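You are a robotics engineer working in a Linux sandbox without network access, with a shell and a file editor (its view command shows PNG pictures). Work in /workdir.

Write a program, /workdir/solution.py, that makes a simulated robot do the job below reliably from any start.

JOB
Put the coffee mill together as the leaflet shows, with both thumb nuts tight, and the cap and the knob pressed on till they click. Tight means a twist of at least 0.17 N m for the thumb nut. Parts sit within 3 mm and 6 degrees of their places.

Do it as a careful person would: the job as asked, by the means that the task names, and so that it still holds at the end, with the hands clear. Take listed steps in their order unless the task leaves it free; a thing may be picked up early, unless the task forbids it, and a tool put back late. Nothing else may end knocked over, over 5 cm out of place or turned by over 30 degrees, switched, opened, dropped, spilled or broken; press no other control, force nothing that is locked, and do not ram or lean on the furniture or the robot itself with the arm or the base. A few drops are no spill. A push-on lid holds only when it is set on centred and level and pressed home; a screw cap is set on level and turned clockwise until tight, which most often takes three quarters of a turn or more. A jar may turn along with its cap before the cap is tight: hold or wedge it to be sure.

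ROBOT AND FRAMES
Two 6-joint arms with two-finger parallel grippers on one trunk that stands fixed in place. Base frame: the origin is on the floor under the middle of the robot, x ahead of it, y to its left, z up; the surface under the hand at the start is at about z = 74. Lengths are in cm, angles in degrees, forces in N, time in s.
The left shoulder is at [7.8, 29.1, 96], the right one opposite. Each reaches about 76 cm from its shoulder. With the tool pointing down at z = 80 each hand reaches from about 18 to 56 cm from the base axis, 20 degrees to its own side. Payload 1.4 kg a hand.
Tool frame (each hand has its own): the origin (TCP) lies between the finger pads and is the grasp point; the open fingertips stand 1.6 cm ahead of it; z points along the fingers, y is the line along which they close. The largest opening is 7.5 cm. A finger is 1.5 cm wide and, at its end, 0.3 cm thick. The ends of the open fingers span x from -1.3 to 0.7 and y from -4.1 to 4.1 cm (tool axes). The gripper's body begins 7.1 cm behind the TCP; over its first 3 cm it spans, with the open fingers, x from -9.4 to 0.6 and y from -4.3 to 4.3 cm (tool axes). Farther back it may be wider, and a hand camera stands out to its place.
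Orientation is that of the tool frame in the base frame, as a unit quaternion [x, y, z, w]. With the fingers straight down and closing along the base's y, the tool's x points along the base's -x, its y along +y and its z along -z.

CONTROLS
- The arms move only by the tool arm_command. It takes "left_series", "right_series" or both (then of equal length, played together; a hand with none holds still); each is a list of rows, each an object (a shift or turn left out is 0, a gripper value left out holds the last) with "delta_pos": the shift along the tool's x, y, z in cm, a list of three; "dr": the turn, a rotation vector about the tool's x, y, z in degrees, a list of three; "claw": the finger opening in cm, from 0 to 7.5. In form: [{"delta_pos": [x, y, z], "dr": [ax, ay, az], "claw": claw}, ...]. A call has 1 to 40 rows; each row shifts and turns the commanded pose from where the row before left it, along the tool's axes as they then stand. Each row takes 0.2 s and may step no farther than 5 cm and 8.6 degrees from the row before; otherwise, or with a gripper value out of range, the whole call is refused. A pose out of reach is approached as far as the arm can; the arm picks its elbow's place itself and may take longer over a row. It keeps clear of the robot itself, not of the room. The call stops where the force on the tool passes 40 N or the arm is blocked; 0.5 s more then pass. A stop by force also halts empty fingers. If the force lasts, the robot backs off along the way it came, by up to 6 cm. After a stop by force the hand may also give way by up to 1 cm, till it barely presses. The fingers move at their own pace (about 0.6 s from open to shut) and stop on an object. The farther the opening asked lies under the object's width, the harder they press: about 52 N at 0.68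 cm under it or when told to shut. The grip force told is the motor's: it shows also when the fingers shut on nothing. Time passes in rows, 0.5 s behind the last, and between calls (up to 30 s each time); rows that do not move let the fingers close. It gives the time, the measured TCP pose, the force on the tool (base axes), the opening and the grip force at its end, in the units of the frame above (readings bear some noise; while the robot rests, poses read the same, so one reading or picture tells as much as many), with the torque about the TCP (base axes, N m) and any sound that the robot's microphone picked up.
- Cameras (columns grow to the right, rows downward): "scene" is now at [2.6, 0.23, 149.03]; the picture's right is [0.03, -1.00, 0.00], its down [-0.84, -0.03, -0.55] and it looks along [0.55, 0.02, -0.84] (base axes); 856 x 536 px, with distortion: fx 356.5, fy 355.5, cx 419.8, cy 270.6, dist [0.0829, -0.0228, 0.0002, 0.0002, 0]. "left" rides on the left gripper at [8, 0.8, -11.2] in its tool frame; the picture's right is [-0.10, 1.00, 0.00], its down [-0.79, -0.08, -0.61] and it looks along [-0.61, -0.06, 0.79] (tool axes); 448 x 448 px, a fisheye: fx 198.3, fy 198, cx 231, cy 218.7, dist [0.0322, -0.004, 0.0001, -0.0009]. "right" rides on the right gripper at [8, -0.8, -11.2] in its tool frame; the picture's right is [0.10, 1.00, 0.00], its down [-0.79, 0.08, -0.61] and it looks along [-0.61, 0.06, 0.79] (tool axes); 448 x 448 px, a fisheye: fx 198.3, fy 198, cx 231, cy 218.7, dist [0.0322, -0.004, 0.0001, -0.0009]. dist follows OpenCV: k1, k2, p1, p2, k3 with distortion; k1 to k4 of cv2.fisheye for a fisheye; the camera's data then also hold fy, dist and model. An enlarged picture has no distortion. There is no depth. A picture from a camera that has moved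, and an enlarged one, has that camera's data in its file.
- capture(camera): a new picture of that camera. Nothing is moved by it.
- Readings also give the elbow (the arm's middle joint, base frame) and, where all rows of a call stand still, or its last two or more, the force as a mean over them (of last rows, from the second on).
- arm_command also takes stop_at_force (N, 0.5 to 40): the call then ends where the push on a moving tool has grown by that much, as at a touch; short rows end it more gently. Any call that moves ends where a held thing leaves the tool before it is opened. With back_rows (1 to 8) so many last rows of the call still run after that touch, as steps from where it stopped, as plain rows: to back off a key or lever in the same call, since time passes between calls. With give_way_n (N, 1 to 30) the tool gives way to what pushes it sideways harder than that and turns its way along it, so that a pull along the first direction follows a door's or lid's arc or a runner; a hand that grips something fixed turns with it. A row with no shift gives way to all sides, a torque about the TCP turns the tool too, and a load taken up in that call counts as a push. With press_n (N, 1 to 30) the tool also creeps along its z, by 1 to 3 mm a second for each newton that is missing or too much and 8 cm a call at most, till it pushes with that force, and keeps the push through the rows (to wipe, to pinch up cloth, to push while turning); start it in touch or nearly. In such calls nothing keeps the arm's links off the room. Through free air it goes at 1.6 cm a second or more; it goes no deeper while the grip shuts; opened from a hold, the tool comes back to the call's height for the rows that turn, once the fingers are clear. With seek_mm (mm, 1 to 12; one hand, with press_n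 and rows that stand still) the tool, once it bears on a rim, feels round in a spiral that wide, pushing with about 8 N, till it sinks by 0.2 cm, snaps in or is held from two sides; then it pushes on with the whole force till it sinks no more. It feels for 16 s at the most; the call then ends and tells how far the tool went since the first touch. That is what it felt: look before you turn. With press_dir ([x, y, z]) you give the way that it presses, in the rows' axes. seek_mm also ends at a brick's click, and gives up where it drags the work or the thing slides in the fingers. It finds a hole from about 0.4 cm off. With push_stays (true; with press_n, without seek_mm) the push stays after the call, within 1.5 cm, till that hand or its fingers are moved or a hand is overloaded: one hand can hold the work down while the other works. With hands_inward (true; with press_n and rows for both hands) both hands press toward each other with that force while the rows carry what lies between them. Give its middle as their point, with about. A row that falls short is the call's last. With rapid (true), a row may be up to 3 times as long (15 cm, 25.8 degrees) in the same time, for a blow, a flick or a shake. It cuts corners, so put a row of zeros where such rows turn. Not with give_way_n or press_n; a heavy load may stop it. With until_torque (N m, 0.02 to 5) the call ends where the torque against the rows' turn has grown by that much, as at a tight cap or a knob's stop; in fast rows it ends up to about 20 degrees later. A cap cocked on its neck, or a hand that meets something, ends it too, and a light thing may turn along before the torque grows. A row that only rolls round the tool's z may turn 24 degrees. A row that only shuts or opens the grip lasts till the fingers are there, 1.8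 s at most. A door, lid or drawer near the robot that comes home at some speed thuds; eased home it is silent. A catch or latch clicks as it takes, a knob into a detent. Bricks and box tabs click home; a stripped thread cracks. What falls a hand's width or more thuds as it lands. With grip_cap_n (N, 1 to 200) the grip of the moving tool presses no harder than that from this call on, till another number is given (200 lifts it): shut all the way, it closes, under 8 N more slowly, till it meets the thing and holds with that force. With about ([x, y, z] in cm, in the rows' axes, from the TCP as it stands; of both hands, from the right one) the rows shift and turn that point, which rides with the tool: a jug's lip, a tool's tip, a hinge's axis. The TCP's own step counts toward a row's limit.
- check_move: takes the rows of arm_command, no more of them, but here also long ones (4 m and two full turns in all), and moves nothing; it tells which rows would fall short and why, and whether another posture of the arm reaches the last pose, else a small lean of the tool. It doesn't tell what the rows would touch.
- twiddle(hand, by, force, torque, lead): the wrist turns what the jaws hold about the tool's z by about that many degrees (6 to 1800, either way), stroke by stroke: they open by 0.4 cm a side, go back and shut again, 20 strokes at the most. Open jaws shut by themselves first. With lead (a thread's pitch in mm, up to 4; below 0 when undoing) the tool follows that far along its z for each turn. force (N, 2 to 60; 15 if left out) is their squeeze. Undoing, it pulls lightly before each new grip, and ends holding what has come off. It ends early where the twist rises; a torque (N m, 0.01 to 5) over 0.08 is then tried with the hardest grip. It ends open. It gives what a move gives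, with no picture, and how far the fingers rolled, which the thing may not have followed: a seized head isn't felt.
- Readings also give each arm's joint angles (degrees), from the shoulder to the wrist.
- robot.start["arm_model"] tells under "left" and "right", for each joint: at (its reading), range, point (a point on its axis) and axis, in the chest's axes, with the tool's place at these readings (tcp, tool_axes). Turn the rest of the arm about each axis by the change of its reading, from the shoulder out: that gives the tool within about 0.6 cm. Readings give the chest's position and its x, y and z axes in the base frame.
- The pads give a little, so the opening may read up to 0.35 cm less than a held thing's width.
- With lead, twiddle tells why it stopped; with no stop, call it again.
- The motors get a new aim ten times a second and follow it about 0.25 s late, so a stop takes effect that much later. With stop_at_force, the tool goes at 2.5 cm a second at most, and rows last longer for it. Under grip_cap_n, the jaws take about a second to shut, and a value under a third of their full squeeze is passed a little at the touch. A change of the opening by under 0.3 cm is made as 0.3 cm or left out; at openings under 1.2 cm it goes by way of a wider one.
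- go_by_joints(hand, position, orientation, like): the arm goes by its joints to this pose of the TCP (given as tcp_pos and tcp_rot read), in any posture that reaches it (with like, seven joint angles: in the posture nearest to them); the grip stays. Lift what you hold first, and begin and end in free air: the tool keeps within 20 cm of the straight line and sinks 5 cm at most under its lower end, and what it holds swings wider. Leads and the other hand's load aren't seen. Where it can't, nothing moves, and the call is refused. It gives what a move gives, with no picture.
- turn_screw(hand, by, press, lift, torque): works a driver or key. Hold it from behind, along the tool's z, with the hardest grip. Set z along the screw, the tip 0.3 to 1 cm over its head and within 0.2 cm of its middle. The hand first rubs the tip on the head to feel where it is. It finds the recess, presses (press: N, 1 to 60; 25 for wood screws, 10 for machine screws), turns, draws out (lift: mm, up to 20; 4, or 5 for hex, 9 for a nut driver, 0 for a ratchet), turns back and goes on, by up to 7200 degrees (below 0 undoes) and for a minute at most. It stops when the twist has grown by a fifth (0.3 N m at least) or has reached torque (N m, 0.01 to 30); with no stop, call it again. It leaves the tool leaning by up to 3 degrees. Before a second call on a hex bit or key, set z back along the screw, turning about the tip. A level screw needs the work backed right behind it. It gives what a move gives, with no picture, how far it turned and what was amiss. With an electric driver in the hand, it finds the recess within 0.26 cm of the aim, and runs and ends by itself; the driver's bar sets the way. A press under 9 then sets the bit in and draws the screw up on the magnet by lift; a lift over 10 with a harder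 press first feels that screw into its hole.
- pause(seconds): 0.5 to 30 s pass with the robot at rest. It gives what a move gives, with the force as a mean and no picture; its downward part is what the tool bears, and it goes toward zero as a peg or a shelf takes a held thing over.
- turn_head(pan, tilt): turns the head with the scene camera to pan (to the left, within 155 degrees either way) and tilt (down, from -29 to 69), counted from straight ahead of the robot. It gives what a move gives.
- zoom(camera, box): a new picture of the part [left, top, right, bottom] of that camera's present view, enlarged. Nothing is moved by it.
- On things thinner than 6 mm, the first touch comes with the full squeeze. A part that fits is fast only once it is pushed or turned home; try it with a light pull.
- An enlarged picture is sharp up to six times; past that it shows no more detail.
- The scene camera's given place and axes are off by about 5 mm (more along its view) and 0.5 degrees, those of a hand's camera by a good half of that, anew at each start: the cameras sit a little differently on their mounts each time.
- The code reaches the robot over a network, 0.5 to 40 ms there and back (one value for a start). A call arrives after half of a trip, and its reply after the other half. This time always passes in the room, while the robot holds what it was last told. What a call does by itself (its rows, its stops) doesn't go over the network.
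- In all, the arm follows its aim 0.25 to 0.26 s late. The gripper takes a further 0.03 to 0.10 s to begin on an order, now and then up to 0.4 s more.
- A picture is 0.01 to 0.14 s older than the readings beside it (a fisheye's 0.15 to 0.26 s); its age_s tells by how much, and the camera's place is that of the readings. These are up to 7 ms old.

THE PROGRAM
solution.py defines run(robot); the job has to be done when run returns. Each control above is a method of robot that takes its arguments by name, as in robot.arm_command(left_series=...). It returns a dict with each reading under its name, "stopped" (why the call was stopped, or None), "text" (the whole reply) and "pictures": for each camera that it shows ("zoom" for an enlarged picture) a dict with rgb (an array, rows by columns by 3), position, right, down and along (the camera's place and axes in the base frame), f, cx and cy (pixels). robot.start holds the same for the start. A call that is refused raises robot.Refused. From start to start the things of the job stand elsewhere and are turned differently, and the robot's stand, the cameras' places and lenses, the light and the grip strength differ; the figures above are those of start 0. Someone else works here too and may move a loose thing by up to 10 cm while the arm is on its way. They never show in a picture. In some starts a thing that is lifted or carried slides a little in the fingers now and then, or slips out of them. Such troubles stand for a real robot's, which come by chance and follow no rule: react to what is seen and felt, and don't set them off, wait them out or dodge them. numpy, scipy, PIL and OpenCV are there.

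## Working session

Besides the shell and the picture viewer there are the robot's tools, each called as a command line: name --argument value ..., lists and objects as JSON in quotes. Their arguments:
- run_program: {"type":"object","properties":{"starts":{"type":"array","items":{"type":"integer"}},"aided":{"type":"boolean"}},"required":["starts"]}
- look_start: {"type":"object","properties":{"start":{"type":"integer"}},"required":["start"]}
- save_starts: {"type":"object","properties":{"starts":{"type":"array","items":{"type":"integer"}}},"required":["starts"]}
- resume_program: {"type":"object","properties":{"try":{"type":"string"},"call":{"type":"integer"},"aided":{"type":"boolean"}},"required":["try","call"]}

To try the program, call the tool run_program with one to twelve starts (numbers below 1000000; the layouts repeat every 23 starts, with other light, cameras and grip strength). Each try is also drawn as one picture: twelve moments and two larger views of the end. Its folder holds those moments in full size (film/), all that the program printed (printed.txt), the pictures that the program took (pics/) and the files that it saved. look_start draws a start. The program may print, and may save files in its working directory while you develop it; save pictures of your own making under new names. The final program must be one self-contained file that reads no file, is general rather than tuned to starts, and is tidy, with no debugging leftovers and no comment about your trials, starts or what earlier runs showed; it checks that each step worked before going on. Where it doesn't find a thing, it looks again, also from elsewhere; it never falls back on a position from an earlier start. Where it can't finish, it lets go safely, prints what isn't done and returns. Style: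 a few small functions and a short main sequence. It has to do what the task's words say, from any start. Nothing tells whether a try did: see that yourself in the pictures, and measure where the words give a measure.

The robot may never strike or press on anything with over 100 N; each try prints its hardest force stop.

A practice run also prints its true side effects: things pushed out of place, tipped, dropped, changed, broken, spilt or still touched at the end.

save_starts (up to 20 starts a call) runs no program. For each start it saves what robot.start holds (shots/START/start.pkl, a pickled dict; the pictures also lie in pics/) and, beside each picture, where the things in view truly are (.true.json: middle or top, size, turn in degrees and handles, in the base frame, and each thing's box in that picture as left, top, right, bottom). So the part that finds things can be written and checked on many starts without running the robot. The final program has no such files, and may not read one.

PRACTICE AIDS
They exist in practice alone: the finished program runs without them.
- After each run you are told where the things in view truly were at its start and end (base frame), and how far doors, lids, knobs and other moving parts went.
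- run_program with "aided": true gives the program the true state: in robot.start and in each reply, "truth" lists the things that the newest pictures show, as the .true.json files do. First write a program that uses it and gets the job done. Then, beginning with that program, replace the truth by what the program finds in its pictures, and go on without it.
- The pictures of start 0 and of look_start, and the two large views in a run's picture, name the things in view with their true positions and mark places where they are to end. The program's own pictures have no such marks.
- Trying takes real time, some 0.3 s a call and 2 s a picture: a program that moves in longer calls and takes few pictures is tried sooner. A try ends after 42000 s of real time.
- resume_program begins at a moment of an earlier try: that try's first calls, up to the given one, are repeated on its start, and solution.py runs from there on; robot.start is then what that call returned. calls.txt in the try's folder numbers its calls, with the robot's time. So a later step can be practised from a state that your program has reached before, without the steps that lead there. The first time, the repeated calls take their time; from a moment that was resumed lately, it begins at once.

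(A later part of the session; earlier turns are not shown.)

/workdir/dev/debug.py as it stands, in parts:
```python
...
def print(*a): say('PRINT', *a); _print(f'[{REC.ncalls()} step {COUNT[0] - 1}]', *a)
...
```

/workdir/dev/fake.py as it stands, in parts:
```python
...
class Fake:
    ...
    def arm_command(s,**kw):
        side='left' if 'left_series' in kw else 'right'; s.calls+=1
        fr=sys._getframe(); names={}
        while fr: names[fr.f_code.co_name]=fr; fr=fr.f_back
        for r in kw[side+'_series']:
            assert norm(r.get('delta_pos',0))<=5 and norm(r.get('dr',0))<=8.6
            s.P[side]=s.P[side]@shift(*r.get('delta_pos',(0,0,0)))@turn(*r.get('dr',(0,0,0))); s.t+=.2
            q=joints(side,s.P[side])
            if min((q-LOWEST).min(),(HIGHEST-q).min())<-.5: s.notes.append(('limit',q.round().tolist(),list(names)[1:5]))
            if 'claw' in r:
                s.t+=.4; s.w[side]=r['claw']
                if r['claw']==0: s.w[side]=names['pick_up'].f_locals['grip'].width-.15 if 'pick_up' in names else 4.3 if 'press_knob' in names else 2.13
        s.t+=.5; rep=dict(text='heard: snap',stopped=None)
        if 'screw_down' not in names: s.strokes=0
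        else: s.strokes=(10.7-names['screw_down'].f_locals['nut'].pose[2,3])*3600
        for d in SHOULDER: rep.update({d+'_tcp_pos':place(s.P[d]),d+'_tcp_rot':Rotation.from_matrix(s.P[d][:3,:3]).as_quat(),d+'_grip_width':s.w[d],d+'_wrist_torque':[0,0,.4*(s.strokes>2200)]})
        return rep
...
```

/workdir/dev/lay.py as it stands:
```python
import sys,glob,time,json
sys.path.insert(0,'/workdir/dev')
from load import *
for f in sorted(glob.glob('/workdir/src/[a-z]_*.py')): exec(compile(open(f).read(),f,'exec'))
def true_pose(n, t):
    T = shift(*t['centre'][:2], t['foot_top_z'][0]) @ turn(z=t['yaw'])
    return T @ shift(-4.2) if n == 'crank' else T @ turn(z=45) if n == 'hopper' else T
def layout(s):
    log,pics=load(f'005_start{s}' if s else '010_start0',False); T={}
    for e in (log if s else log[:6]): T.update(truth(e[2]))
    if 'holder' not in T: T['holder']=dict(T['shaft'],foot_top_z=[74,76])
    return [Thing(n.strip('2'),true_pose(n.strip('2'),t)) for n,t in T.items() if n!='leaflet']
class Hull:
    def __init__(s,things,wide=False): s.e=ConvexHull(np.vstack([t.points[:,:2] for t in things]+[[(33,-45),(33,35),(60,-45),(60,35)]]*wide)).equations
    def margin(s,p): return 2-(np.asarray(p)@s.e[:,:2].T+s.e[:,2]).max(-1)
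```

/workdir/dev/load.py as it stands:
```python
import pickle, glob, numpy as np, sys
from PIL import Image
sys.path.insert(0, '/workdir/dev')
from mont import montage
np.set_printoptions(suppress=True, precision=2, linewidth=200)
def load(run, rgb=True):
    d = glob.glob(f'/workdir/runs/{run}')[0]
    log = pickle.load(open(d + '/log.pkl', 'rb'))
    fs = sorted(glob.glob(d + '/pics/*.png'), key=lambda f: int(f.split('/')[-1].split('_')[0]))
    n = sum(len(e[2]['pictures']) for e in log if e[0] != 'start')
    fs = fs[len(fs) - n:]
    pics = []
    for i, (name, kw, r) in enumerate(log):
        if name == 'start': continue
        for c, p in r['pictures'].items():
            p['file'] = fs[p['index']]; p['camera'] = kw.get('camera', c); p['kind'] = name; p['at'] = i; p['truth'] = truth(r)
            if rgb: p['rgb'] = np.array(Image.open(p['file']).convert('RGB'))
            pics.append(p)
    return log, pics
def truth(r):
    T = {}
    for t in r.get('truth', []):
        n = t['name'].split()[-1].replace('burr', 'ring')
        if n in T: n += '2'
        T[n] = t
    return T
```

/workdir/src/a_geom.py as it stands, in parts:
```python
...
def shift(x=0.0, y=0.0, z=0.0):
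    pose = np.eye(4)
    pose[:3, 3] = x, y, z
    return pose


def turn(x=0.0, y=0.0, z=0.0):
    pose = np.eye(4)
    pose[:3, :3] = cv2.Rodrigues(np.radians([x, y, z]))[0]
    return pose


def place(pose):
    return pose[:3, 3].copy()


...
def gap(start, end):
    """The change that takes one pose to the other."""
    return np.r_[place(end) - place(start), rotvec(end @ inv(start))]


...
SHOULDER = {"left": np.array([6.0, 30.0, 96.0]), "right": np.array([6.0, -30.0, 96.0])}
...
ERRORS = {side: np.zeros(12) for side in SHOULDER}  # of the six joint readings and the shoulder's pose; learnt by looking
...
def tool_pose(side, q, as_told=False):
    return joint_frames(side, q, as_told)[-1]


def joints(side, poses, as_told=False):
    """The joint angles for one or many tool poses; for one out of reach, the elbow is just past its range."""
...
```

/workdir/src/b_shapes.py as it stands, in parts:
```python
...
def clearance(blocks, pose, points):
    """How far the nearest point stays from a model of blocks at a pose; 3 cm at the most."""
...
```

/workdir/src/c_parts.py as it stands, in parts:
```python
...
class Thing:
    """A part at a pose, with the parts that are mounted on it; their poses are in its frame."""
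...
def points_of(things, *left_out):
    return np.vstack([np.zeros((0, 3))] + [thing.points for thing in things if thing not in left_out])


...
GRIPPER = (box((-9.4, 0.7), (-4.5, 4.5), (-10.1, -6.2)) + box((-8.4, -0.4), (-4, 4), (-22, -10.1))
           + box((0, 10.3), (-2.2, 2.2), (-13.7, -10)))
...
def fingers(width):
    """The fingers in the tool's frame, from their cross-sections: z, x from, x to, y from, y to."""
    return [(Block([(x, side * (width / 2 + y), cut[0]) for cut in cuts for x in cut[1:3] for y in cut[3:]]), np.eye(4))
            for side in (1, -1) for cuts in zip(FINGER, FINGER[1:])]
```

```bash
cd /workdir; L=runs/027_start2/log.txt; sed -n '/STEP 8/,/PRINT/p' $L | cut -c1-90| head -12;  sed -n '/STEP 9/,/slipped/p' $L | cut -c1-130
```

```text
[362 948s] STEP 8 tightening it
[365 967s]   watch r case 0.79 [-0.10 -0.12 -0.08 -0.19  0.10  0.34] [0.6, 0.0, 0.0, 4.4, 
[367 971s]   watch r case 0.80 [ 0.06 -0.07 -0.02 -0.12 -0.04 -0.03] [0.5, 0.0, 0.0, 4.4, 
[369 974s]   watch r case 0.78 [ 0.01 -0.00 -0.02 -0.07 -0.13 -0.05] [0.5, 0.0, 0.0, 4.3, 
[371 978s]   watch r case 0.84 [ 0.02 -0.07  0.18 -0.09  0.18 -0.25] [0.5, -0.0, 0.0, 4.3,
[372 982s]     ease settle [ 2.30  1.00 -0.24  2.14 -5.09 -0.05]
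[373 984s]   >> right hand out of reach, approached as far as the arm can: row 7 (row 7: j
[374 985s]     ease settle [ 1.31  0.63 -0.38  1.78 -3.37  0.07]
[375 988s]     ease settle [ 0.95  0.53  0.16  1.16 -3.08 -0.23]
[376 991s]     ease settle [ 1.72  0.88 -0.15  2.16 -4.08  0.22]
[376 991s] PRINT Trouble: the hand did not get to its place
[510 1298s] STEP 9 the lid
[512 1312s] pick left lid [54.40 40.00 74.00] lean 35 w 2.4 q [  6.00  43.00 101.00   3.00 -20.00 -23.00]
[514 1319s]   watch l lid 0.88 [ 0.03  0.08 -0.23  0.25  0.51 -0.09] [0.9, 0.5, 0.7, 0.8, 4.3, -1.2, 0.7, 0.8, 0.1, 0.2, -0.5, 0.0
[515 1324s]     ease settle [-0.30  0.82  1.19  0.19  0.42  0.10]
[516 1327s]     ease settle [ 0.05 -0.07  0.14  0.08 -0.39 -0.19]
[517 1327s]   watch l lid 0.84 [ 0.05 -0.15 -0.03  0.15  0.23 -0.00] [0.9, 0.4, 0.6, 0.9, 4.4, -1.3, 0.6, 0.8, 0.1, 0.3, -0.5, 0.0
[518 1330s]     ease reach_down [-0.12 -0.00 -0.07 -0.12  0.23  0.03]
[519 1332s]     grip (0,) 2.13
[521 1333s]   see_load l lid 0.84 [-0.07  0.05  0.01  0.18  0.47 -0.00] 
[523 1340s]   watch l case 0.84 [ 0.04 -0.18 -0.03 -0.10  0.05 -0.32] [0.9, 0.4, 0.7, 0.8, 4.5, -1.3, 0.7, 0.8, 0.1, 0.3, -0.6, 0.
[524 1344s]     ease settle [-0.14 -0.31 -0.40  0.22  0.92  0.06]
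[525 1346s]     ease settle [-0.08  0.02 -0.25  0.12 -0.01 -0.04]
[526 1346s]   see_load l lid 0.85 [-0.00  0.01  0.01  0.00 -0.07 -0.00] 
[527 1346s]   watch l case 0.84 [ 0.05  0.11 -0.03  0.04  0.03  0.15] [1.0, 0.4, 0.6, 0.9, 4.4, -1.3, 0.6, 0.8, 0.1, 0.3, -0.6, 0.
[528 1349s]     ease settle [ 0.13  0.05  0.29  0.17 -0.10  0.02]
[529 1352s]     ease settle [-0.02  0.02 -0.17 -0.05  0.23 -0.09]
[530 1354s]     ease settle [-0.10 -0.08 -0.17  0.07  0.08  0.18]
[531 1356s]     ease settle [ 0.02 -0.00  0.16 -0.09 -0.11  0.06]
[532 1360s]     ease slide_home [-0.09  0.17  0.02 -0.10 -0.11  0.06]
[533 1363s]     ease slide_home [-0.04  0.08  0.22 -0.17 -0.23  0.13]
[534 1366s]     ease slide_home [-0.06  0.06  0.04 -0.30 -0.22 -0.28]
[535 1368s]     ease slide_home [-0.16  0.03  0.18 -0.39 -0.30 -0.07]
[538 1372s]   check_seated l lid 0.82 [ 0.05  0.11 -0.05 -0.01 -0.01 -0.00] 
[538 1372s]   TRUE case [-0.00 -0.03  0.01  0.08] shaft[0.0, 0.0, 5.4]y89t0 ring[0.0, 0.0, 7.9]y-177t0 hopper[0.0, 0.0, 9.7]y45t0 
[538 1372s] STEP 10 the spacer
[539 1380s] pick right spacer [ 67.20 -23.70  74.00] lean 35 w 1.8 q [ 5.00 64.00 61.00 16.00 -2.00 -2.00]
[541 1389s]   watch r spacer 0.87 [ 0.01 -0.16 -0.01 -0.53 -0.36  0.02] [0.7, -0.0, 0.1, 4.1, 1.7, 0.9, 1.5, -0.1, -0.2, 0.0, 0.1,
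[542 1393s]     ease settle [-0.36  0.23  0.27 -0.06  0.27  0.44]
[543 1396s]     ease settle [-0.13 -0.10  0.12 -0.07  0.16  0.19]
[544 1396s]   watch r spacer 0.93 [ 0.01  0.05  0.00 -0.44 -0.26 -0.00] [0.7, -0.0, 0.1, 4.1, 1.7, 0.9, 1.5, -0.1, -0.2, 0.0, 0.1,
[545 1399s]     ease reach_down [ 0.26  0.08  0.36  0.05 -0.46 -0.16]
[546 1401s] PRINT Trouble: the fingers did not get down to the spacer
[548 1411s] pick right spacer [ 67.20 -23.70  74.00] lean 35 w 1.8 q [ 5.00 64.00 61.00 16.00 -2.00 -2.00]
[550 1420s]   watch r spacer 0.88 [ 0.09 -0.02 -0.08 -0.87 -0.67 -0.01] [0.7, -0.0, 0.1, 4.1, 1.7, 0.9, 1.5, -0.1, -0.2, 0.0, 0.1,
[551 1424s]     ease settle [-0.12  0.09 -0.32  0.14  0.40  0.13]
[552 1424s]   watch r spacer 0.94 [ 0.02 -0.08  0.04 -0.48 -0.22 -0.00] [0.7, -0.1, 0.1, 4.1, 1.7, 0.9, 1.5, -0.1, -0.2, 0.0, 0.1,
[553 1427s]     ease reach_down [ 0.30  0.03  0.27  0.02 -0.35 -0.01]
[554 1428s]     grip (0,) 1.56
[556 1430s]   see_load r spacer 0.86 [ 0.02  0.01  0.00  0.22 -0.13 -0.00] 
[557 1435s]   >> heard: thud
[557 1435s]   >> stopped in row 13 (right hand): the held thing left the tool; the commanded pose is now the measured one
[558 1436s] PRINT Trouble: the spacer slipped out of the fingers
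```

```bash
cd /workdir; R=runs/027_start2; ls $R; cat dev/mont.py | head -20; python dev/mont.py tmp/m.png 3 448 448 $R/v0556.jpg $R/v0269.jpg $R/v0354.jpg $R/v0270.jpg $R/v0355.jpg $R/v0371.jpg; grep "out of reach" $R/log.txt | head -3; sed -n '/STEP 8/,/STEP 9/p' $R/log.txt | grep -v "follow\|grip" | tail -22 | cut -c1-100
```

```text
calls.txt
film
film.png
log.pkl
log.txt
pics
printed.txt
solution.py
states.pkl
v0150.jpg
v0152.jpg
v0252.jpg
v0253.jpg
v0255.jpg
v0258.jpg
v0262.jpg
v0264.jpg
v0266.jpg
v0269.jpg
v0270.jpg
v0297.jpg
v0299.jpg
v0301.jpg
v0302.jpg
v0325.jpg
v0337.jpg
v0341.jpg
v0345.jpg
v0348.jpg
v0350.jpg
v0354.jpg
v0355.jpg
v0362.jpg
v0365.jpg
v0367.jpg
v0369.jpg
v0371.jpg
v0381.jpg
v0383.jpg
v0385.jpg
v0387.jpg
v0396.jpg
v0398.jpg
v0400.jpg
v0402.jpg
v0509.jpg
v0510.jpg
v0514.jpg
v0517.jpg
v0521.jpg
v0523.jpg
v0526.jpg
v0527.jpg
v0538.jpg
v0541.jpg
v0544.jpg
v0550.jpg
v0552.jpg
v0556.jpg
import sys, numpy as np
from PIL import Image, ImageDraw
def montage(items, cols, out, size=None, labels=None):
    ims=[Image.open(i).convert('RGB') if isinstance(i,str) else (Image.fromarray(i) if isinstance(i,np.ndarray) else i) for i in items]
    if size is None: size=ims[0].size
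    rows=(len(ims)+cols-1)//cols
    M=Image.new('RGB',(cols*size[0],rows*size[1]))
    for k,im in enumerate(ims):
        s=min(size[0]/im.size[0],size[1]/im.size[1])
        im=im.resize((int(im.size[0]*s),int(im.size[1]*s)),Image.LANCZOS)
        if labels:
            d=ImageDraw.Draw(im); d.rectangle([0,0,7*len(str(labels[k]))+4,12],fill=(0,0,0)); d.text((2,0),str(labels[k]),fill=(255,255,0))
        M.paste(im,((k%cols)*size[0],(k//cols)*size[1]))
    M.save(out)
if __name__=='__main__':
    out,cols,w,h=sys.argv[1],int(sys.argv[2]),int(sys.argv[3]),int(sys.argv[4])
    fs=sys.argv[5:]
    montage(fs,cols,out,(w,h),[ '/'.join(f.split('/')[-3::2])[:-4] for f in fs])
[373 984s]   >> right hand out of reach, approached as far as the arm can: row 7 (row 7: joint 4 at its end (1 is at the shoulder); short by 0.4 cm and 2.0 degrees)
[376 991s]     ease settle [ 1.72  0.88 -0.15  2.16 -4.08  0.22]
[376 991s] PRINT Trouble: the hand did not get to its place
[381 1014s]   watch r case 0.79 [ 0.01  0.04 -0.05  0.04  0.07 -0.26] [0.5, 0.2, -0.1, 4.2, 1.7, 0.9
[383 1018s]   watch r case 0.83 [-0.02 -0.05 -0.01 -0.33 -0.09  0.01] [0.6, 0.2, -0.2, 4.2, 1.7, 0.9
[385 1020s]   watch r case 0.81 [ 0.05 -0.03  0.04 -0.23 -0.14 -0.39] [0.6, 0.2, -0.2, 4.2, 1.7, 0.9
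[387 1025s]   watch r case 0.81 [-0.07 -0.20  0.01  0.01  0.18 -0.11] [0.6, 0.1, -0.2, 4.2, 1.6, 0.9
[388 1030s]     ease settle [-0.00 -0.21  0.62 -0.46  0.73  0.07]
[389 1032s]     ease settle [-0.53 -0.18 -0.12 -0.44  1.15 -0.14]
[390 1035s]     ease settle [-0.30 -0.11 -0.47 -0.47  0.88 -0.16]
[391 1037s]     ease settle [ 0.37  0.17  0.51  0.58 -1.02  0.21]
[391 1037s] PRINT Trouble: the hand did not get to its place
[396 1060s]   watch r case 0.78 [-0.02  0.15 -0.02  0.16  0.05 -0.09] [0.6, 0.0, -0.0, 4.0, 1.6, 0.9
[398 1063s]   watch r case 0.84 [ 0.05 -0.18  0.03 -0.15 -0.05 -0.15] [0.6, 0.0, -0.0, 4.0, 1.7, 0.8
[400 1066s]   watch r case 0.80 [-0.06  0.05  0.04 -0.03 -0.05 -0.20] [0.6, 0.0, -0.0, 4.0, 1.7, 0.8
[402 1070s]   watch r case 0.79 [ 0.03 -0.04 -0.02  0.05 -0.03 -0.17] [0.6, 0.0, 0.0, 4.0, 1.6, 0.8,
[403 1075s]     ease settle [ 0.00 -0.07  0.00 -0.24  0.17 -0.10]
[404 1078s]     ease tighten [-0.23 -0.14 -0.17 -0.07  0.42  0.33]
[507 1296s]   screwed 120 10.089
[509 1298s]   watch r case 0.71 [-0.00 -0.04  0.06  0.45 -0.17 -1.45] [0.6, -0.0, 0.1, 4.1, 1.7, 0.8
[510 1298s]   check_seated r nut 0.68 [-0.06 -0.19  0.19 -0.82  0.29 -0.01] 
[510 1298s]   TRUE case [ 0.08 -0.08 -0.01 -0.13] shaft[0.0, 0.0, 5.4]y89t0 ring[0.0, 0.0, 7.9]y-177
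[510 1298s] STEP 9 the lid
```

View /workdir/tmp/m.png

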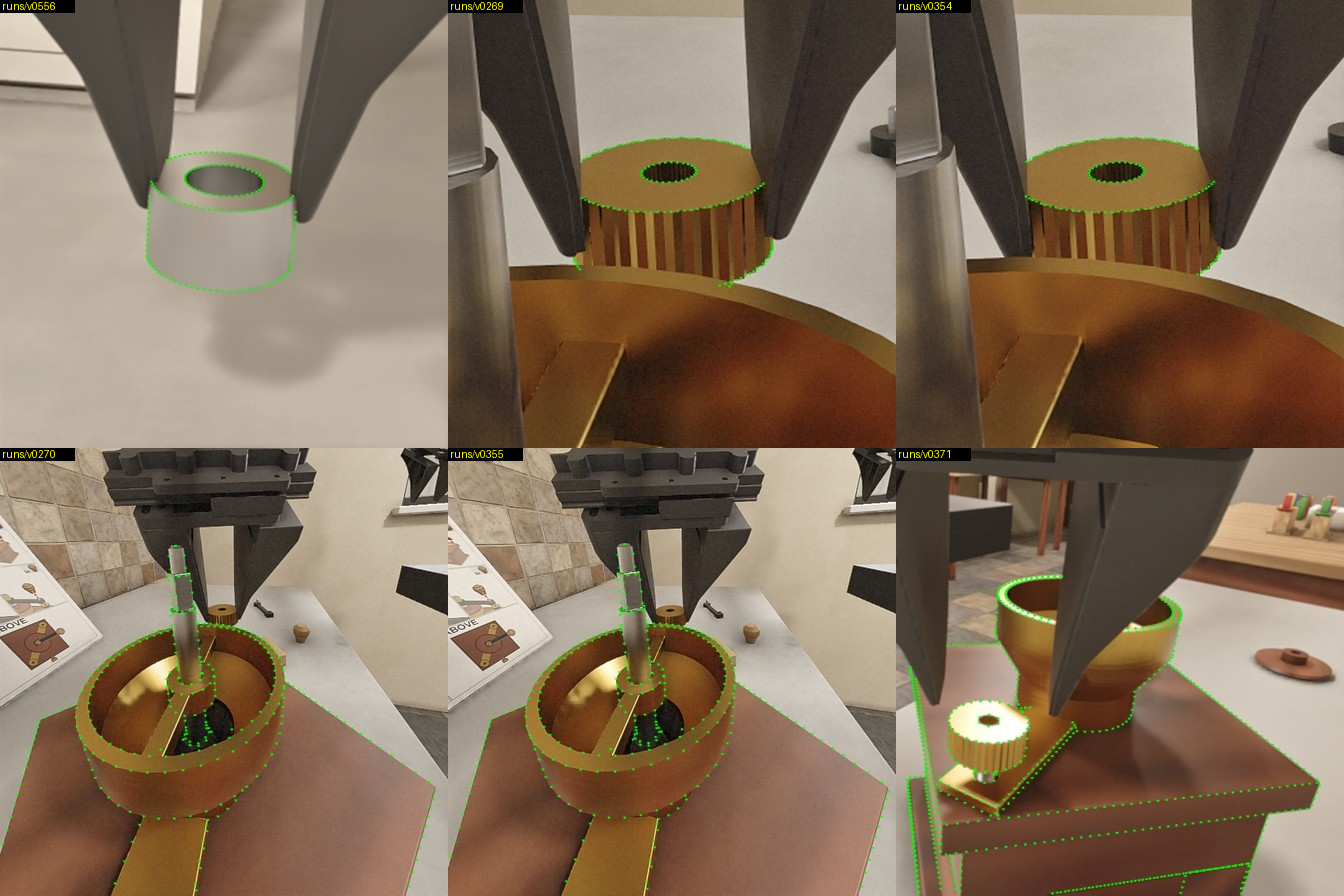

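```bash
cd /workdir/dev; cat > t18.py <<'EOF'
from lay import *
def rd(r,side):
    P=shift(*r[side+'_tcp_pos']); P[:3,:3]=Rotation.from_quat(r[side+'_tcp_rot']).as_matrix(); return P
def calls(run):
    d=glob.glob(f'/workdir/runs/{run}*')[0]; log=pickle.load(open(d+'/log.pkl','rb')); st=pickle.load(open(d+'/states.pkl','rb')); k=min(st); n=0
    aim={s:rd(log[0][2],s) for s in SHOULDER}; prev=log[0][2]
    if k>1: aim={s:st[k]['arms'][s]['aim'] for s in SHOULDER}; n=st[k]['call']
    for name,kw,r in log[1:]:
        if name=='note': continue
        n+=1
        if name=='go_by_joints':
            P=shift(*kw['position']); P[:3,:3]=Rotation.from_quat(kw['orientation']).as_matrix(); aim[kw['hand']]=P
        if name=='arm_command':
            s='left' if 'left_series' in kw else 'right'; Q=[joints(s,aim[s],True)]
            for row in kw[s+'_series']:
                aim[s]=aim[s]@shift(*row.get('delta_pos',(0,0,0)))@turn(*row.get('dr',(0,0,0))); Q.append(joints(s,aim[s],True))
            yield n,s,np.array(Q),joints(s,rd(prev,s),True),joints(s,rd(r,s),True),r
        if s_ok(r): prev=r
def s_ok(r): return 'left_tcp_pos' in r
if __name__=='__main__':
  for run in ('024','026','027'):
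    for side in SHOULDER:
        E=[];T=[]
        for n,s,Q,q0,q1,r in calls(run):
            if s!=side or r['stopped'] or len(Q)<8: continue
            d=np.diff(Q[-8:-2,1])
            if (d[1:]*d[:-1]<0).all(): E.append((np.sign(Q[-1]-q0),q1-Q[-1]))
            else: T.append((np.sign(Q[-1]-Q[-5])*(np.abs(Q[-1]-Q[-5])>1),q1-Q[-1]))
        for nm,X in (('ease',E),('trav',T)):
            S,e=np.array(X).transpose(1,0,2)
            print(run,side[0],nm,len(X),'med',np.median(e,0),'mad',1.48*np.median(np.abs(e-np.median(e,0)),0), *(['band',np.array([(np.median(e[S[:,j]<0,j])-np.median(e[S[:,j]>0,j]))/2 for j in range(6)])] if nm=='trav' else []))
  for n,s,Q,q0,q1,r in calls('027'):
    if n in (370,372,375,388,389,390,391,403,540,542,543,545,551,553): print(n,q1.round(),'err',q1-Q[-1],'moved',q1-q0)
EOF
python -W ignore t18.py
```

```text
024 l ease 36 med [ 0.08 -0.06  0.36  0.38  0.13  0.07] mad [0.07 0.25 0.35 0.54 0.15 0.15]
024 l trav 36 med [ 0.11 -0.36  0.25 -0.16  0.08  0.17] mad [0.11 0.33 0.44 0.43 0.22 0.23] band [0.26 0.74 0.03 0.33 0.19 0.19]
024 r ease 28 med [ 0.06  0.19  0.58  0.17 -0.    0.01] mad [0.07 0.22 0.3  0.54 0.13 0.24]
024 r trav 20 med [ 0.03 -0.02  0.56 -0.29 -0.03 -0.04] mad [0.19 0.53 0.54 0.53 0.17 0.26] band [0.09 0.35 0.3  0.47 0.19 0.27]
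026 l ease 44 med [0.11 0.01 0.37 0.26 0.09 0.13] mad [0.13 0.43 0.4  0.61 0.27 0.12]
026 l trav 100 med [ 0.08 -0.54  0.37 -0.35  0.14  0.09] mad [0.15 0.69 0.53 0.62 0.35 0.35] band [ 0.32 -0.28  0.1  -0.01  0.75  1.39]
026 r ease 29 med [-0.02  0.64  0.25  0.36  0.12 -0.13] mad [0.07 0.24 0.3  0.44 0.14 0.14]
026 r trav 13 med [ 0.03  0.02  0.49 -0.49 -0.01 -0.09] mad [0.13 0.44 0.44 0.7  0.3  0.29] band [-0.03  0.29  0.19  0.43  0.28  0.23]
027 l ease 79 med [ 0.36 -1.43  0.58  1.41  0.08  0.18] mad [0.33 0.39 0.79 1.05 0.24 0.57]
027 l trav 53 med [ 0.21 -1.5   0.92 -0.14  0.3   0.07] mad [0.12 1.1  0.86 0.98 0.63 0.42] band [-0.03 -0.05  0.84  1.44  0.18  0.2 ]
027 r ease 18 med [ 0.   -0.28  0.3   0.07  0.05 -0.16] mad [0.15 0.94 0.93 0.66 0.18 0.31]
027 r trav 54 med [-0.   -0.95 -0.11 -0.31  0.06 -0.23] mad [0.21 1.05 0.71 1.01 0.27 0.52] band [ 0.19  0.18  0.22  0.36 -0.39  0.55]
370 [ 24.  52.  51.  76. -31. -98.] err [ 0.14 -0.18  0.24 -0.49  0.11  0.18] moved [  -7.88   22.64  -40.7    49.83  -39.47 -114.29]
372 [  24.   58.   39.   80.  -30. -107.] err [-0.    0.84 -1.28 -5.11  0.18  0.06] moved [ -0.05   6.3  -11.53   4.51   0.82  -8.9 ]
375 [  24.   56.   43.   81.  -30. -106.] err [ 0.13 -1.34  2.94 -8.22  0.17  0.39] moved [ 0.21 -0.74  0.1   0.86  0.39  0.64]
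388 [  20.   55.   46.   82.  -41. -101.] err [-0.04 -0.04 -0.67 -0.58  0.13 -0.17] moved [ -0.26   6.85 -12.43  11.63   0.27 -10.66]
389 [  21.   54.   51.   79.  -41. -100.] err [-0.02 -0.41  0.38 -0.16  0.1   0.04] moved [ 0.2  -1.53  4.6  -3.   -0.22  0.5 ]
390 [  21.   54.   51.   78.  -41. -100.] err [ 0.03 -0.27  1.23 -0.34  0.2   0.33] moved [ 0.02  0.5  -0.19 -0.6   0.13  0.08]
391 [  21.   54.   49.   79.  -41. -101.] err [ 0.01 -0.26  0.03 -0.11  0.05  0.01] moved [-0.07 -0.13 -2.04  0.41 -0.25 -0.61]
403 [  20.   54.   49.   79.  -41. -100.] err [-0.02 -0.07 -0.35  0.25  0.2   0.13] moved [  0.     6.67 -11.95  12.03   0.32 -10.14]
540 [ 5. 59. 60. 23. -3. -2.] err [ 0.08 -1.72  1.32  0.55 -0.29 -0.25] moved [ 91.34  93.04 -62.58 -30.13   2.79   3.67]
542 [ 5. 62. 62. 18. -2. -2.] err [ 0.24 -1.09  0.9   0.23  0.05 -0.09] moved [-0.    3.3   1.49 -4.89  0.25  0.03]
543 [ 5. 62. 61. 18. -2. -2.] err [ 0.15 -1.44  1.23  0.42 -0.06 -0.36] moved [-0.34  0.6  -0.78  0.08 -0.03 -0.09]
545 [ 5. 64. 60. 16. -2. -2.] err [ 0.22 -1.49  0.65  0.58  0.07 -0.16] moved [ 0.22  1.62 -0.48 -1.78  0.27  0.49]
551 [ 5. 63. 60. 18. -2. -2.] err [ 0.19 -1.07  1.11  0.55 -0.26 -0.33] moved [ 0.15  3.42  2.07 -4.51  0.33  0.16]
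553 [ 5. 65. 60. 16. -2. -2.] err [ 0.19 -0.82  0.1   0.96 -0.23 -0.32] moved [-0.12  1.17 -0.46 -1.47  0.19 -0.07]
```

```bash
cd /workdir/dev; cat > t19.py <<'EOF'
from t18 import *
for run in ('026','027'):
  for side in SHOULDER:
    out=[]
    for n,s,Q,q0,q1,r in calls(run):
        if s!=side or r['stopped'] or len(Q)<8 or run=='026' and n>160: continue
        d=np.diff(Q[-8:-2,1])
        if (d[1:]*d[:-1]<0).all() and (not out or n>out[-1][0]+4): out.append((n,gap(tool_pose(s,Q[-1],True),tool_pose(s,q1,True))[:3].round(1).tolist()))
    print(run,side,out)
EOF
python -W ignore t19.py; head -c 600 ../runs/027_start2/calls.txt; sed -n '148,152p' ../runs/027_start2/calls.txt | cut -c1-200
```

```text
026 left [(24, [-0.0, 0.1, -0.0]), (91, [-0.1, -0.0, -0.1]), (99, [-0.4, 0.4, -1.1]), (104, [-0.4, 0.5, -1.1]), (109, [-0.5, 0.4, -1.2]), (114, [-0.5, 0.7, -1.1]), (121, [-0.3, 0.1, -0.2]), (132, [-0.2, 0.1, -0.1]), (137, [-0.3, 0.2, -0.1]), (142, [-0.1, 0.2, 0.4]), (153, [-0.1, 0.1, 0.0])]
026 right [(2, [0.1, -0.2, 0.0]), (36, [-0.0, -0.1, -0.2]), (44, [-0.2, -0.1, -0.8]), (50, [-0.2, -0.0, -0.6]), (55, [-0.2, -0.3, -0.8]), (62, [0.1, -0.1, -0.3]), (71, [-0.3, -0.3, -1.1]), (76, [-0.3, -0.1, -1.3]), (81, [-0.3, -0.3, -1.1])]
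027 left [(153, [-0.1, 0.2, 0.0]), (256, [-0.7, 0.2, 0.2]), (267, [-0.5, 0.4, 0.0]), (272, [-0.4, 0.4, -0.1]), (277, [-0.2, 0.3, 0.6]), (282, [-0.3, 0.4, 0.6]), (287, [-0.3, 0.4, 0.6]), (300, [-0.4, 0.6, 0.2]), (305, [-0.3, 0.5, 0.3]), (310, [-0.3, 0.4, 0.9]), (315, [-0.4, 0.7, 0.6]), (320, [-0.3, 0.8, 0.8]), (326, [-0.5, 0.9, 1.3]), (333, [-0.1, 0.5, 1.5]), (338, [-0.2, 0.8, 1.3]), (351, [-0.2, 0.5, 0.8]), (356, [-0.3, 0.9, 0.7]), (515, [-0.3, 0.8, 1.2]), (524, [-0.2, 0.8, 1.0]), (529, [-0.1, 0.8, 0.8]), (534, [-0.2, 0.7, 0.9])]
027 right [(372, [2.3, 1.0, -0.1]), (377, [0.2, -0.0, 0.0]), (388, [0.5, 0.1, 0.3]), (403, [0.1, -0.1, 0.2]), (511, [0.1, -0.3, 0.7]), (542, [-0.2, 0.2, 0.5]), (551, [-0.5, 0.2, 0.3])]
1 6.6 s arm_command
2 12.6 s arm_command
3 12.7 s capture
4 19.8 s arm_command
5 19.8 s zoom
6 21.9 s arm_command
7 22.0 s zoom
8 26.1 s arm_command
9 26.1 s zoom
10 30.6 s arm_command
11 30.7 s zoom
12 39.5 s arm_command
13 46.7 s arm_command
14 46.7 s zoom
15 48.8 s arm_command
16 48.9 s zoom
17 52.9 s arm_command
18 52.9 s zoom
19 57.5 s arm_command
20 57.5 s zoom
21 71.0 s arm_command
22 80.0 s arm_command
23 80.0 s zoom
24 84.0 s arm_command
25 84.0 s zoom
26 88.0 s arm_command
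27 93.8 s arm_command
28 97.5 s arm_command
29 99.3 s arm_command
30 100.2 s arm_command
31 102.6 s arm_command
148 391.0 s arm_command
149 394.1 s arm_command
150 394.2 s zoom
151 398.4 s arm_command
152 398.4 s zoom
```

```bash
cd /workdir/dev; cat > t19.py <<'EOF'
from t18 import *
o=[]
for n,s,Q,q0,q1,r in calls('027'):
    g=gap(tool_pose(s,Q[-1],True),tool_pose(s,q1,True))
    if 152<n<260 and (r[s+'_grip_width']>3): o.append(f"{n}{g[:3].round(1).tolist()}")
    if 266<n<340 and s=='left': o.append(f"{n}{g[:3].round(1).tolist()}F{r[s+'_contact_force'][2]:.0f}")
print(' '.join(o).replace(', ',','))
log=pickle.load(open('/workdir/runs/027_start2/log.pkl','rb'))
import collections
c=collections.Counter(re.sub(r'[-\d.]+','#',l)[:110] for e in log[1:] if e[0]!='note' for l in e[2]['text'].split('\n'))
print([k for k in c if not re.match('left_|right_|chest|head|t:',k)])
EOF
python -W ignore t19.py
```

```text
153[-0.1,0.2,0.0] 154[-0.1,0.2,0.0] 155[-0.3,0.3,-0.1] 159[-0.2,0.2,0.3] 163[-0.1,0.2,0.2] 167[-0.1,0.2,0.2] 171[-0.2,0.3,0.3] 175[-0.2,0.2,0.3] 179[-0.2,0.2,0.3] 183[-0.2,0.3,0.3] 187[-0.2,0.2,0.4] 191[-0.3,0.3,0.3] 195[-0.2,0.3,0.3] 199[-0.3,0.3,0.4] 203[-0.3,0.5,0.4] 207[-0.4,0.1,0.4] 211[-0.4,0.3,0.5] 215[-0.3,0.3,0.5] 225[-0.4,0.3,0.4] 238[-0.5,0.4,0.5] 251[-0.5,0.4,-0.1] 254[-0.5,0.3,0.5] 256[-0.7,0.2,0.2] 257[-0.8,0.2,0.3] 259[-0.6,0.3,0.4] 267[-0.5,0.4,0.0]F-1 268[-0.5,0.3,-0.0]F0 271[-0.4,0.5,-0.2]F-1 272[-0.4,0.4,-0.1]F-1 273[-0.4,0.4,-0.1]F-0 274[-0.5,0.5,-0.0]F-1 275[-0.4,0.4,0.4]F-0 276[-0.2,0.3,0.7]F0 277[-0.2,0.3,0.6]F0 278[-0.2,0.5,0.6]F2 279[-0.3,0.3,0.5]F2 280[-0.4,0.3,0.5]F1 281[-0.3,0.3,0.6]F1 282[-0.3,0.4,0.6]F1 283[-0.2,0.3,0.6]F0 284[-0.2,0.4,0.6]F1 285[-0.3,0.4,0.6]F0 286[-0.2,0.4,0.6]F-0 287[-0.3,0.4,0.6]F-1 288[-0.2,0.5,0.6]F-1 289[-0.3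,0.5,0.6]F0 290[-0.3,0.5,0.6]F0 291[-0.3,0.5,0.2]F-0 292[-0.3,-0.0,0.9]F1 293[-0.3,-0.0,0.9]F-0 295[-0.3,0.2,0.8]F3 296[-0.3,0.3,0.7]F1 298[-0.4,0.5,0.1]F0 300[-0.4,0.6,0.2]F-0 303[-0.3,0.7,0.4]F-0 304[-0.3,0.5,0.5]F-0 305[-0.3,0.5,0.3]F1 306[-0.4,0.5,0.3]F-0 307[-0.3,0.4,0.8]F1 308[-0.2,0.3,1.0]F1 309[-0.3,0.4,0.9]F0 310[-0.3,0.4,0.9]F0 311[-0.3,0.5,0.9]F1 312[-0.3,0.6,0.9]F1 313[-0.2,0.5,0.9]F1 314[-0.3,0.5,0.9]F-1 315[-0.4,0.7,0.6]F-1 316[-0.3,0.6,0.8]F-1 317[-0.4,0.7,0.8]F-1 318[-0.3,0.7,0.8]F-0 319[-0.3,0.8,0.8]F0 320[-0.3,0.8,0.8]F0 321[-0.2,0.8,1.0]F-1 322[-0.2,0.8,0.8]F0 323[-0.3,0.8,0.1]F-1 324[-0.4,0.9,1.3]F-0 326[-0.5,0.9,1.3]F-0 327[-0.4,0.7,1.3]F0 328[-0.5,0.7,1.2]F1 329[-0.5,0.8,1.3]F-0 330[-0.3,0.8,1.4]F-0 331[-0.5,0.4,1.1]F-2 332[-0.5,0.7,1.1]F-2 333[-0.1,0.5,1.5]F2 334[-0.1,0.6,1.7]F1 336[-0.2,0.8,1.5]F1 338[-0.2,0.8,1.3]F-1 339[-0.3,0.8,1.3]F-1
["left joints allow a turn about the tool's z of: [#, #]", '# times; it has an f, cx and cy of its own', 'taken', "right joints allow a turn about the tool's z of: [#, #]", 'right hand out of reach, approached as far as the arm can: row # (row #: joint # at its end (# is at the shoul', 'heard: thud', 'stopped in row # (right hand): the held thing left the tool; the commanded pose is now the measured one']
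```

```bash
cd /workdir/dev; cat > t19.py <<'EOF'
from t18 import *
L26=[e for e in pickle.load(open('/workdir/runs/026_start2/log.pkl','rb')) if e[0]!='note']; L27=[e for e in pickle.load(open('/workdir/runs/027_start2/log.pkl','rb')) if e[0]!='note']
L=L26[:148]+L27[1:]
def test(name,f):
    aim=rd(L[0][2],'left'); o=[]
    for n,(nm,kw,r) in enumerate(L):
        for row in kw.get('left_series',[]): aim=aim@f(np.array(row.get('delta_pos',(0,0,0.))),np.array(row.get('dr',(0,0,0.))))
        if n in (24,153,257,339,529): o.append(gap(aim,rd(r,'left')).round(1).tolist())
    print(name,str(o).replace(', ',','))
test('plain',lambda p,d:shift(*p)@turn(*d))
for a,b in ((2,1),(2,2),(3,1),(1,1)): test(f'r{a}{b}',lambda p,d:shift(*p.round(a))@turn(*d.round(b)))
for t in (.05,.1,.2): test(f'thr dr {t}',lambda p,d:shift(*p)@turn(*d*(norm(d)>t)))
for t in (.02,.05,.1): test(f'thr p {t}',lambda p,d:shift(*p*(norm(p)>t))@turn(*d))
print(L[300][2]['left_joint angles'],joints('left',rd(L[300][2],'left'),True))
EOF
python -W ignore t19.py
```

```text
plain [[-0.0,0.1,-0.0,0.1,0.2,-0.1],[-0.1,0.2,0.0,0.0,0.2,-0.0],[-0.8,0.2,0.3,0.0,0.4,0.3],[-0.3,0.8,1.3,0.4,0.3,0.1],[-0.1,0.8,0.8,0.6,0.6,-0.2]]
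r21 [[-0.6,-0.4,-0.1,-0.3,0.6,-0.7],[-0.6,-0.2,-0.7,-0.6,1.7,-2.4],[1.7,0.6,-2.5,-4.4,1.6,-5.9],[-0.4,-0.0,0.4,-0.8,2.0,-1.8],[-0.6,0.4,0.2,-0.2,1.6,-2.1]]
r22 [[-0.0,0.1,0.0,0.0,0.1,-0.1],[-0.0,0.0,0.0,-0.0,0.1,0.1],[-0.2,-0.0,-0.1,0.0,0.2,0.0],[0.0,-0.0,-0.0,-0.1,0.0,-0.0],[0.0,0.1,-0.2,0.2,0.3,-0.1]]
r31 [[-0.6,-0.4,-0.1,-0.3,0.6,-0.7],[-0.6,-0.1,-0.6,-0.6,1.7,-2.4],[1.3,0.8,-2.1,-4.4,1.6,-5.9],[-0.7,0.7,1.4,-0.8,2.0,-1.8],[-0.8,1.0,1.3,-0.2,1.6,-2.1]]
r11 [[-1.0,0.5,-0.1,-0.3,0.6,-0.7],[-2.6,-1.0,-0.9,-0.6,1.7,-2.4],[3.3,-1.4,-0.5,-4.4,1.6,-5.9],[5.1,-3.1,3.2,-0.8,2.0,-1.8],[5.8,-2.6,3.1,-0.2,1.6,-2.1]]
thr dr 0.05 [[0.0,0.1,0.0,-0.1,-0.1,-0.1],[-0.1,0.2,0.0,-0.2,-0.1,-0.0],[-0.7,0.1,0.1,-0.1,0.2,0.3],[-0.2,0.8,1.3,0.5,0.1,0.0],[-0.1,0.8,0.9,0.7,0.3,-0.2]]
thr dr 0.1 [[0.0,0.1,-0.1,0.1,0.1,-0.2],[-0.1,0.2,-0.1,-0.6,0.7,-0.3],[-0.8,0.1,0.0,-0.5,1.0,0.1],[0.6,1.2,1.5,0.2,1.7,-1.8],[0.2,0.9,0.9,0.4,2.0,-2.1]]
thr dr 0.2 [[0.0,0.1,-0.1,-0.1,0.1,-0.0],[-0.3,0.0,-0.3,-0.8,-1.3,2.4],[-1.9,-0.7,-0.8,-0.6,-1.2,3.2],[-2.3,-0.5,0.2,0.7,-2.4,4.8],[-0.1,0.5,0.1,0.7,-3.2,6.1]]
thr p 0.02 [[-0.0,0.1,-0.0,0.1,0.2,-0.1],[-0.1,0.2,0.0,0.0,0.2,-0.0],[-0.8,0.2,0.3,0.0,0.4,0.3],[-0.3,0.7,1.3,0.4,0.3,0.1],[-0.1,0.8,0.8,0.6,0.6,-0.2]]
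thr p 0.05 [[0.1,0.2,-0.0,0.1,0.2,-0.1],[-0.1,0.4,0.0,0.0,0.2,-0.0],[-1.0,0.8,0.8,0.0,0.4,0.3],[-0.6,1.4,1.8,0.4,0.3,0.1],[-0.4,1.4,1.4,0.6,0.6,-0.2]]
thr p 0.1 [[-0.0,0.1,0.0,0.1,0.2,-0.1],[-1.8,-0.2,1.3,0.0,0.2,-0.0],[-8.1,-2.5,8.3,0.0,0.4,0.3],[-8.2,-2.1,9.3,0.4,0.3,0.1],[-8.9,-2.3,9.8,0.6,0.6,-0.2]]
[38.3, 46.5, 0.0, 62.5, 39.7, 75.3, -30.0] [-38.31  46.45  62.62  39.61  14.81  30.05]
```

```bash
cd /workdir/dev; sed -i "s/aim\[s\]=aim\[s\]@shift(\*row.get('delta_pos',(0,0,0)))@turn(\*row.get('dr',(0,0,0)))/aim[s]=aim[s]@shift(*np.round(row.get('delta_pos',(0,0,0)),2))@turn(*np.round(row.get('dr',(0,0,0)),2))/" t18.py; cat > t19.py <<'EOF'
from t18 import *
for run in ('024','026'):
    for n,s,Q,q0,q1,r in calls(run):
        if r['stopped'] or len(Q)<8 or r[s+'_grip_force']>5 or n>165: continue
        d=np.diff(Q[-8:-2,1])
        if (d[1:]*d[:-1]<0).all(): print(n,s[0],q1[1:4].round().astype(int),'err',(q1-Q[-1])[:5],'mv',(q1-q0)[1:4].round(1).tolist(),gap(tool_pose(s,Q[-1],True),tool_pose(s,q1,True))[:3])
EOF
python -W ignore t19.py
```

```text
23 r [45 69 44] err [ 0.02  0.15 -0.2   0.19 -0.11] mv [1.2, 5.3, -6.0] [-0.02  0.03 -0.05]
25 r [47 73 38] err [ 0.11  0.12  0.41 -0.22 -0.05] mv [1.7, 4.3, -5.9] [-0.18  0.04 -0.29]
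34 r [36 82 62] err [ 0.23 -0.06  0.13 -0.03  0.07] mv [1.4, 5.0, -5.5] [-0.12  0.09 -0.01]
36 r [38 85 56] err [ 0.07 -0.21  0.47 -0.    0.13] mv [2.1, 3.6, -5.3] [-0.19 -0.11 -0.04]
45 r [38 79 67] err [ 0.02  0.07 -0.04 -0.09 -0.09] mv [1.7, 4.5, -5.6] [ 0.    0.05 -0.03]
47 r [40 83 61] err [-0.07  0.07  0.04 -0.13 -0.03] mv [1.9, 3.7, -5.5] [ 0.01 -0.04 -0.07]
56 r [30 84 48] err [-0.04 -0.15  0.11 -0.06 -0.07] mv [2.1, 2.8, -5.4] [-0.01 -0.02  0.06]
58 r [33 90 39] err [ 0.06 -0.14  0.23 -0.18 -0.2 ] mv [2.7, 6.7, -9.4] [-0.04  0.09 -0.  ]
77 r [ 20 132  27] err [ 0.06  0.24 -0.09  0.17  0.02] mv [7.3, 0.6, -6.8] [-0.05  0.05 -0.08]
79 r [ 23 132  24] err [-0.09  0.26  0.05  0.07 -0.06] mv [2.8, 0.6, -3.6] [-0.13  0.03 -0.13]
105 l [46 89 11] err [ 0.05 -0.07  0.2   0.01  0.01] mv [9.3, -7.7, -1.8] [-0.08  0.09 -0.05]
106 l [46 88 11] err [ 0.05  0.13 -0.02 -0.04 -0.07] mv [0.3, -0.6, -0.0] [ 0.01  0.06 -0.1 ]
108 l [49 89  9] err [ 0.11  0.06 -0.07  0.23  0.08] mv [2.3, 0.3, -2.2] [-0.03  0.1  -0.05]
133 l [55 74 30] err [ 0.07  0.07 -0.19  0.15  0.17] mv [8.6, -7.9, -0.3] [0.03 0.02 0.02]
135 l [55 74 29] err [-0.03 -0.    0.43 -0.33  0.09] mv [0.0, 0.2, -0.4] [-0.13 -0.03 -0.18]
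136 l [57 74 28] err [ 0.07  0.36 -0.71  0.71  0.1 ] mv [1.9, -0.6, -1.1] [ 0.02  0.03 -0.03]
24 l [48 65 30] err [ 0.12 -0.15  0.12  0.12  0.16] mv [0.1, 7.0, -7.2] [-0.02  0.11  0.05]
26 l [50 69 25] err [ 0.01  0.11 -0.3   0.29  0.14] mv [1.9, 3.4, -5.5] [-0.01 -0.04  0.02]
36 r [  9 117  15] err [-0.03  0.11  0.15 -0.12  0.02] mv [1.4, 5.1, -6.7] [-0.03 -0.05 -0.14]
38 r [ 14 122   5] err [ 0.01  0.22 -0.05 -0.11  0.17] mv [5.0, 5.1, -10.3] [ 0.04 -0.03 -0.1 ]
62 r [ 26 122  11] err [-0.1   0.16  0.11 -0.22 -0.03] mv [4.7, 2.6, -7.0] [ 0.02 -0.06 -0.12]
64 r [ 25 122  12] err [-0.03  0.38 -0.15  0.12 -0.06] mv [-0.2, -0.3, 0.5] [-0.03 -0.03 -0.18]
65 r [ 28 123   8] err [-0.01  0.14 -0.   -0.11  0.11] mv [2.2, 0.9, -3.5] [ 0.04 -0.03 -0.09]
91 l [ 39 100  -1] err [ 0.02 -0.01  0.21 -0.22 -0.01] mv [4.7, 0.7, -5.6] [-0.05  0.01 -0.06]
93 l [ 42 101  -4] err [-0.06  0.04 -0.09  0.01  0.12] mv [2.5, 0.3, -2.8] [ 0.03 -0.1   0.02]
121 l [ 34 110  29] err [ 0.05 -0.05  0.54 -0.35 -0.02] mv [4.3, 2.5, -6.2] [-0.22  0.06 -0.16]
122 l [ 34 109  30] err [-0.02 -0.13  0.43 -0.29  0.09] mv [0.0, -0.8, 0.4] [-0.11 -0.04 -0.08]
124 l [ 36 110  27] err [ 0.08  0.01  0.45 -0.22  0.04] mv [2.3, 0.7, -2.6] [-0.21  0.05 -0.16]
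153 l [29 92 32] err [ 0.08 -0.13  0.13 -0.17  0.23] mv [0.5, -0.6, 0.3] [ 0.01 -0.02  0.04]
154 l [29 91 32] err [0.08 0.1  0.12 0.02 0.13] mv [0.6, -0.5, 0.5] [-0.06  0.08 -0.15]
155 l [29 91 32] err [ 0.06 -0.14  0.02  0.31  0.12] mv [-0.4, -0.2, 0.1] [-0.09  0.08  0.05]
156 l [31 94 27] err [ 0.06  0.28 -0.15  0.01  0.13] mv [2.3, 2.7, -5.0] [ 0.03 -0.   -0.15]
```

```bash
cd /workdir/dev; cat >> t18.py <<'EOF'
def notes(run):
    d=glob.glob(f'/workdir/runs/{run}*')[0]; log=pickle.load(open(d+'/log.pkl','rb')); st=pickle.load(open(d+'/states.pkl','rb')); k=min(st); n=st[k]['call'] if k>1 else 0; out={}; tr=None
    for name,kw,r in log[1:]:
        if name=='note': out[n]=dict(kw,truth=tr)
        else: n+=1; tr=r.get('truth')
    return out
def unplain(t): return Thing(t[0], t[1], [unplain(p) for p in t[2]])
EOF
cat > t19.py <<'EOF'
from t18 import *
N=notes('027')
for a,b,nn in ((274,291,297),(306,323,325),(357,360,362)):
    ERRORS['left']=N[nn]['errors']; load=N[{297:270,325:302,362:355}[nn]]['load'][1]; mill=unplain(N[nn]['things'][0]); o=[]
    for n,s,Q,q0,q1,r in calls('027'):
        if a<=n<b:
            P=inv(mill.pose)@tool_pose(s,q1); w=place(P@load)-[5,5,10.7]
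            o.append(f"{w.round(2).tolist()}c{clearance(fingers(2.3)+GRIPPER,P,points_of(mill.parts)):.1f}")
    print(' '.join(o).replace(', ',','),place(load))
EOF
python -W ignore t19.py
```

```text
[0.07,-0.18,1.21]c1.2 [0.15,0.13,0.88]c1.2 [0.14,0.4,0.86]c1.4 [0.11,0.55,0.88]c1.5 [-0.02,0.44,0.87]c1.3 [0.17,0.52,0.82]c1.4 [0.23,0.43,0.84]c1.4 [0.08,0.5,0.88]c1.5 [0.12,0.41,0.86]c1.4 [0.09,0.55,0.87]c1.5 [-0.02,0.55,0.87]c1.4 [0.06,0.44,0.91]c1.4 [0.05,0.48,0.89]c1.5 [0.07,0.43,0.89]c1.4 [-0.05,0.4,0.87]c1.4 [0.03,0.36,0.89]c1.4 [-0.03,0.32,0.95]c1.4 [0.64 0.01 2.27]
[0.04,-0.15,1.11]c1.1 [0.02,0.24,0.84]c1.2 [0.05,0.32,0.83]c1.2 [0.02,0.36,0.85]c1.3 [0.02,0.32,0.85]c1.2 [-0.06,0.23,0.86]c1.2 [-0.07,0.2,0.86]c1.1 [-0.03,0.27,0.86]c1.2 [0.04,0.24,0.89]c1.2 [-0.08,-0.07,0.63]c0.8 [-0.07,0.12,0.84]c1.1 [-0.03,0.05,0.79]c1.0 [-0.11,0.06,0.84]c1.0 [-0.14,0.1,0.79]c1.0 [-0.18,0.04,0.84]c1.0 [-0.22,0.09,0.97]c1.1 [-0.25,0.08,0.83]c1.0 [0.67 0.01 2.19]
[-0.02,0.01,1.04]c0.0 [0.0,-0.01,0.3]c-0.1 [0.1,-0.04,0.02]c-0.2 [0.61 0.01 2.09]
```

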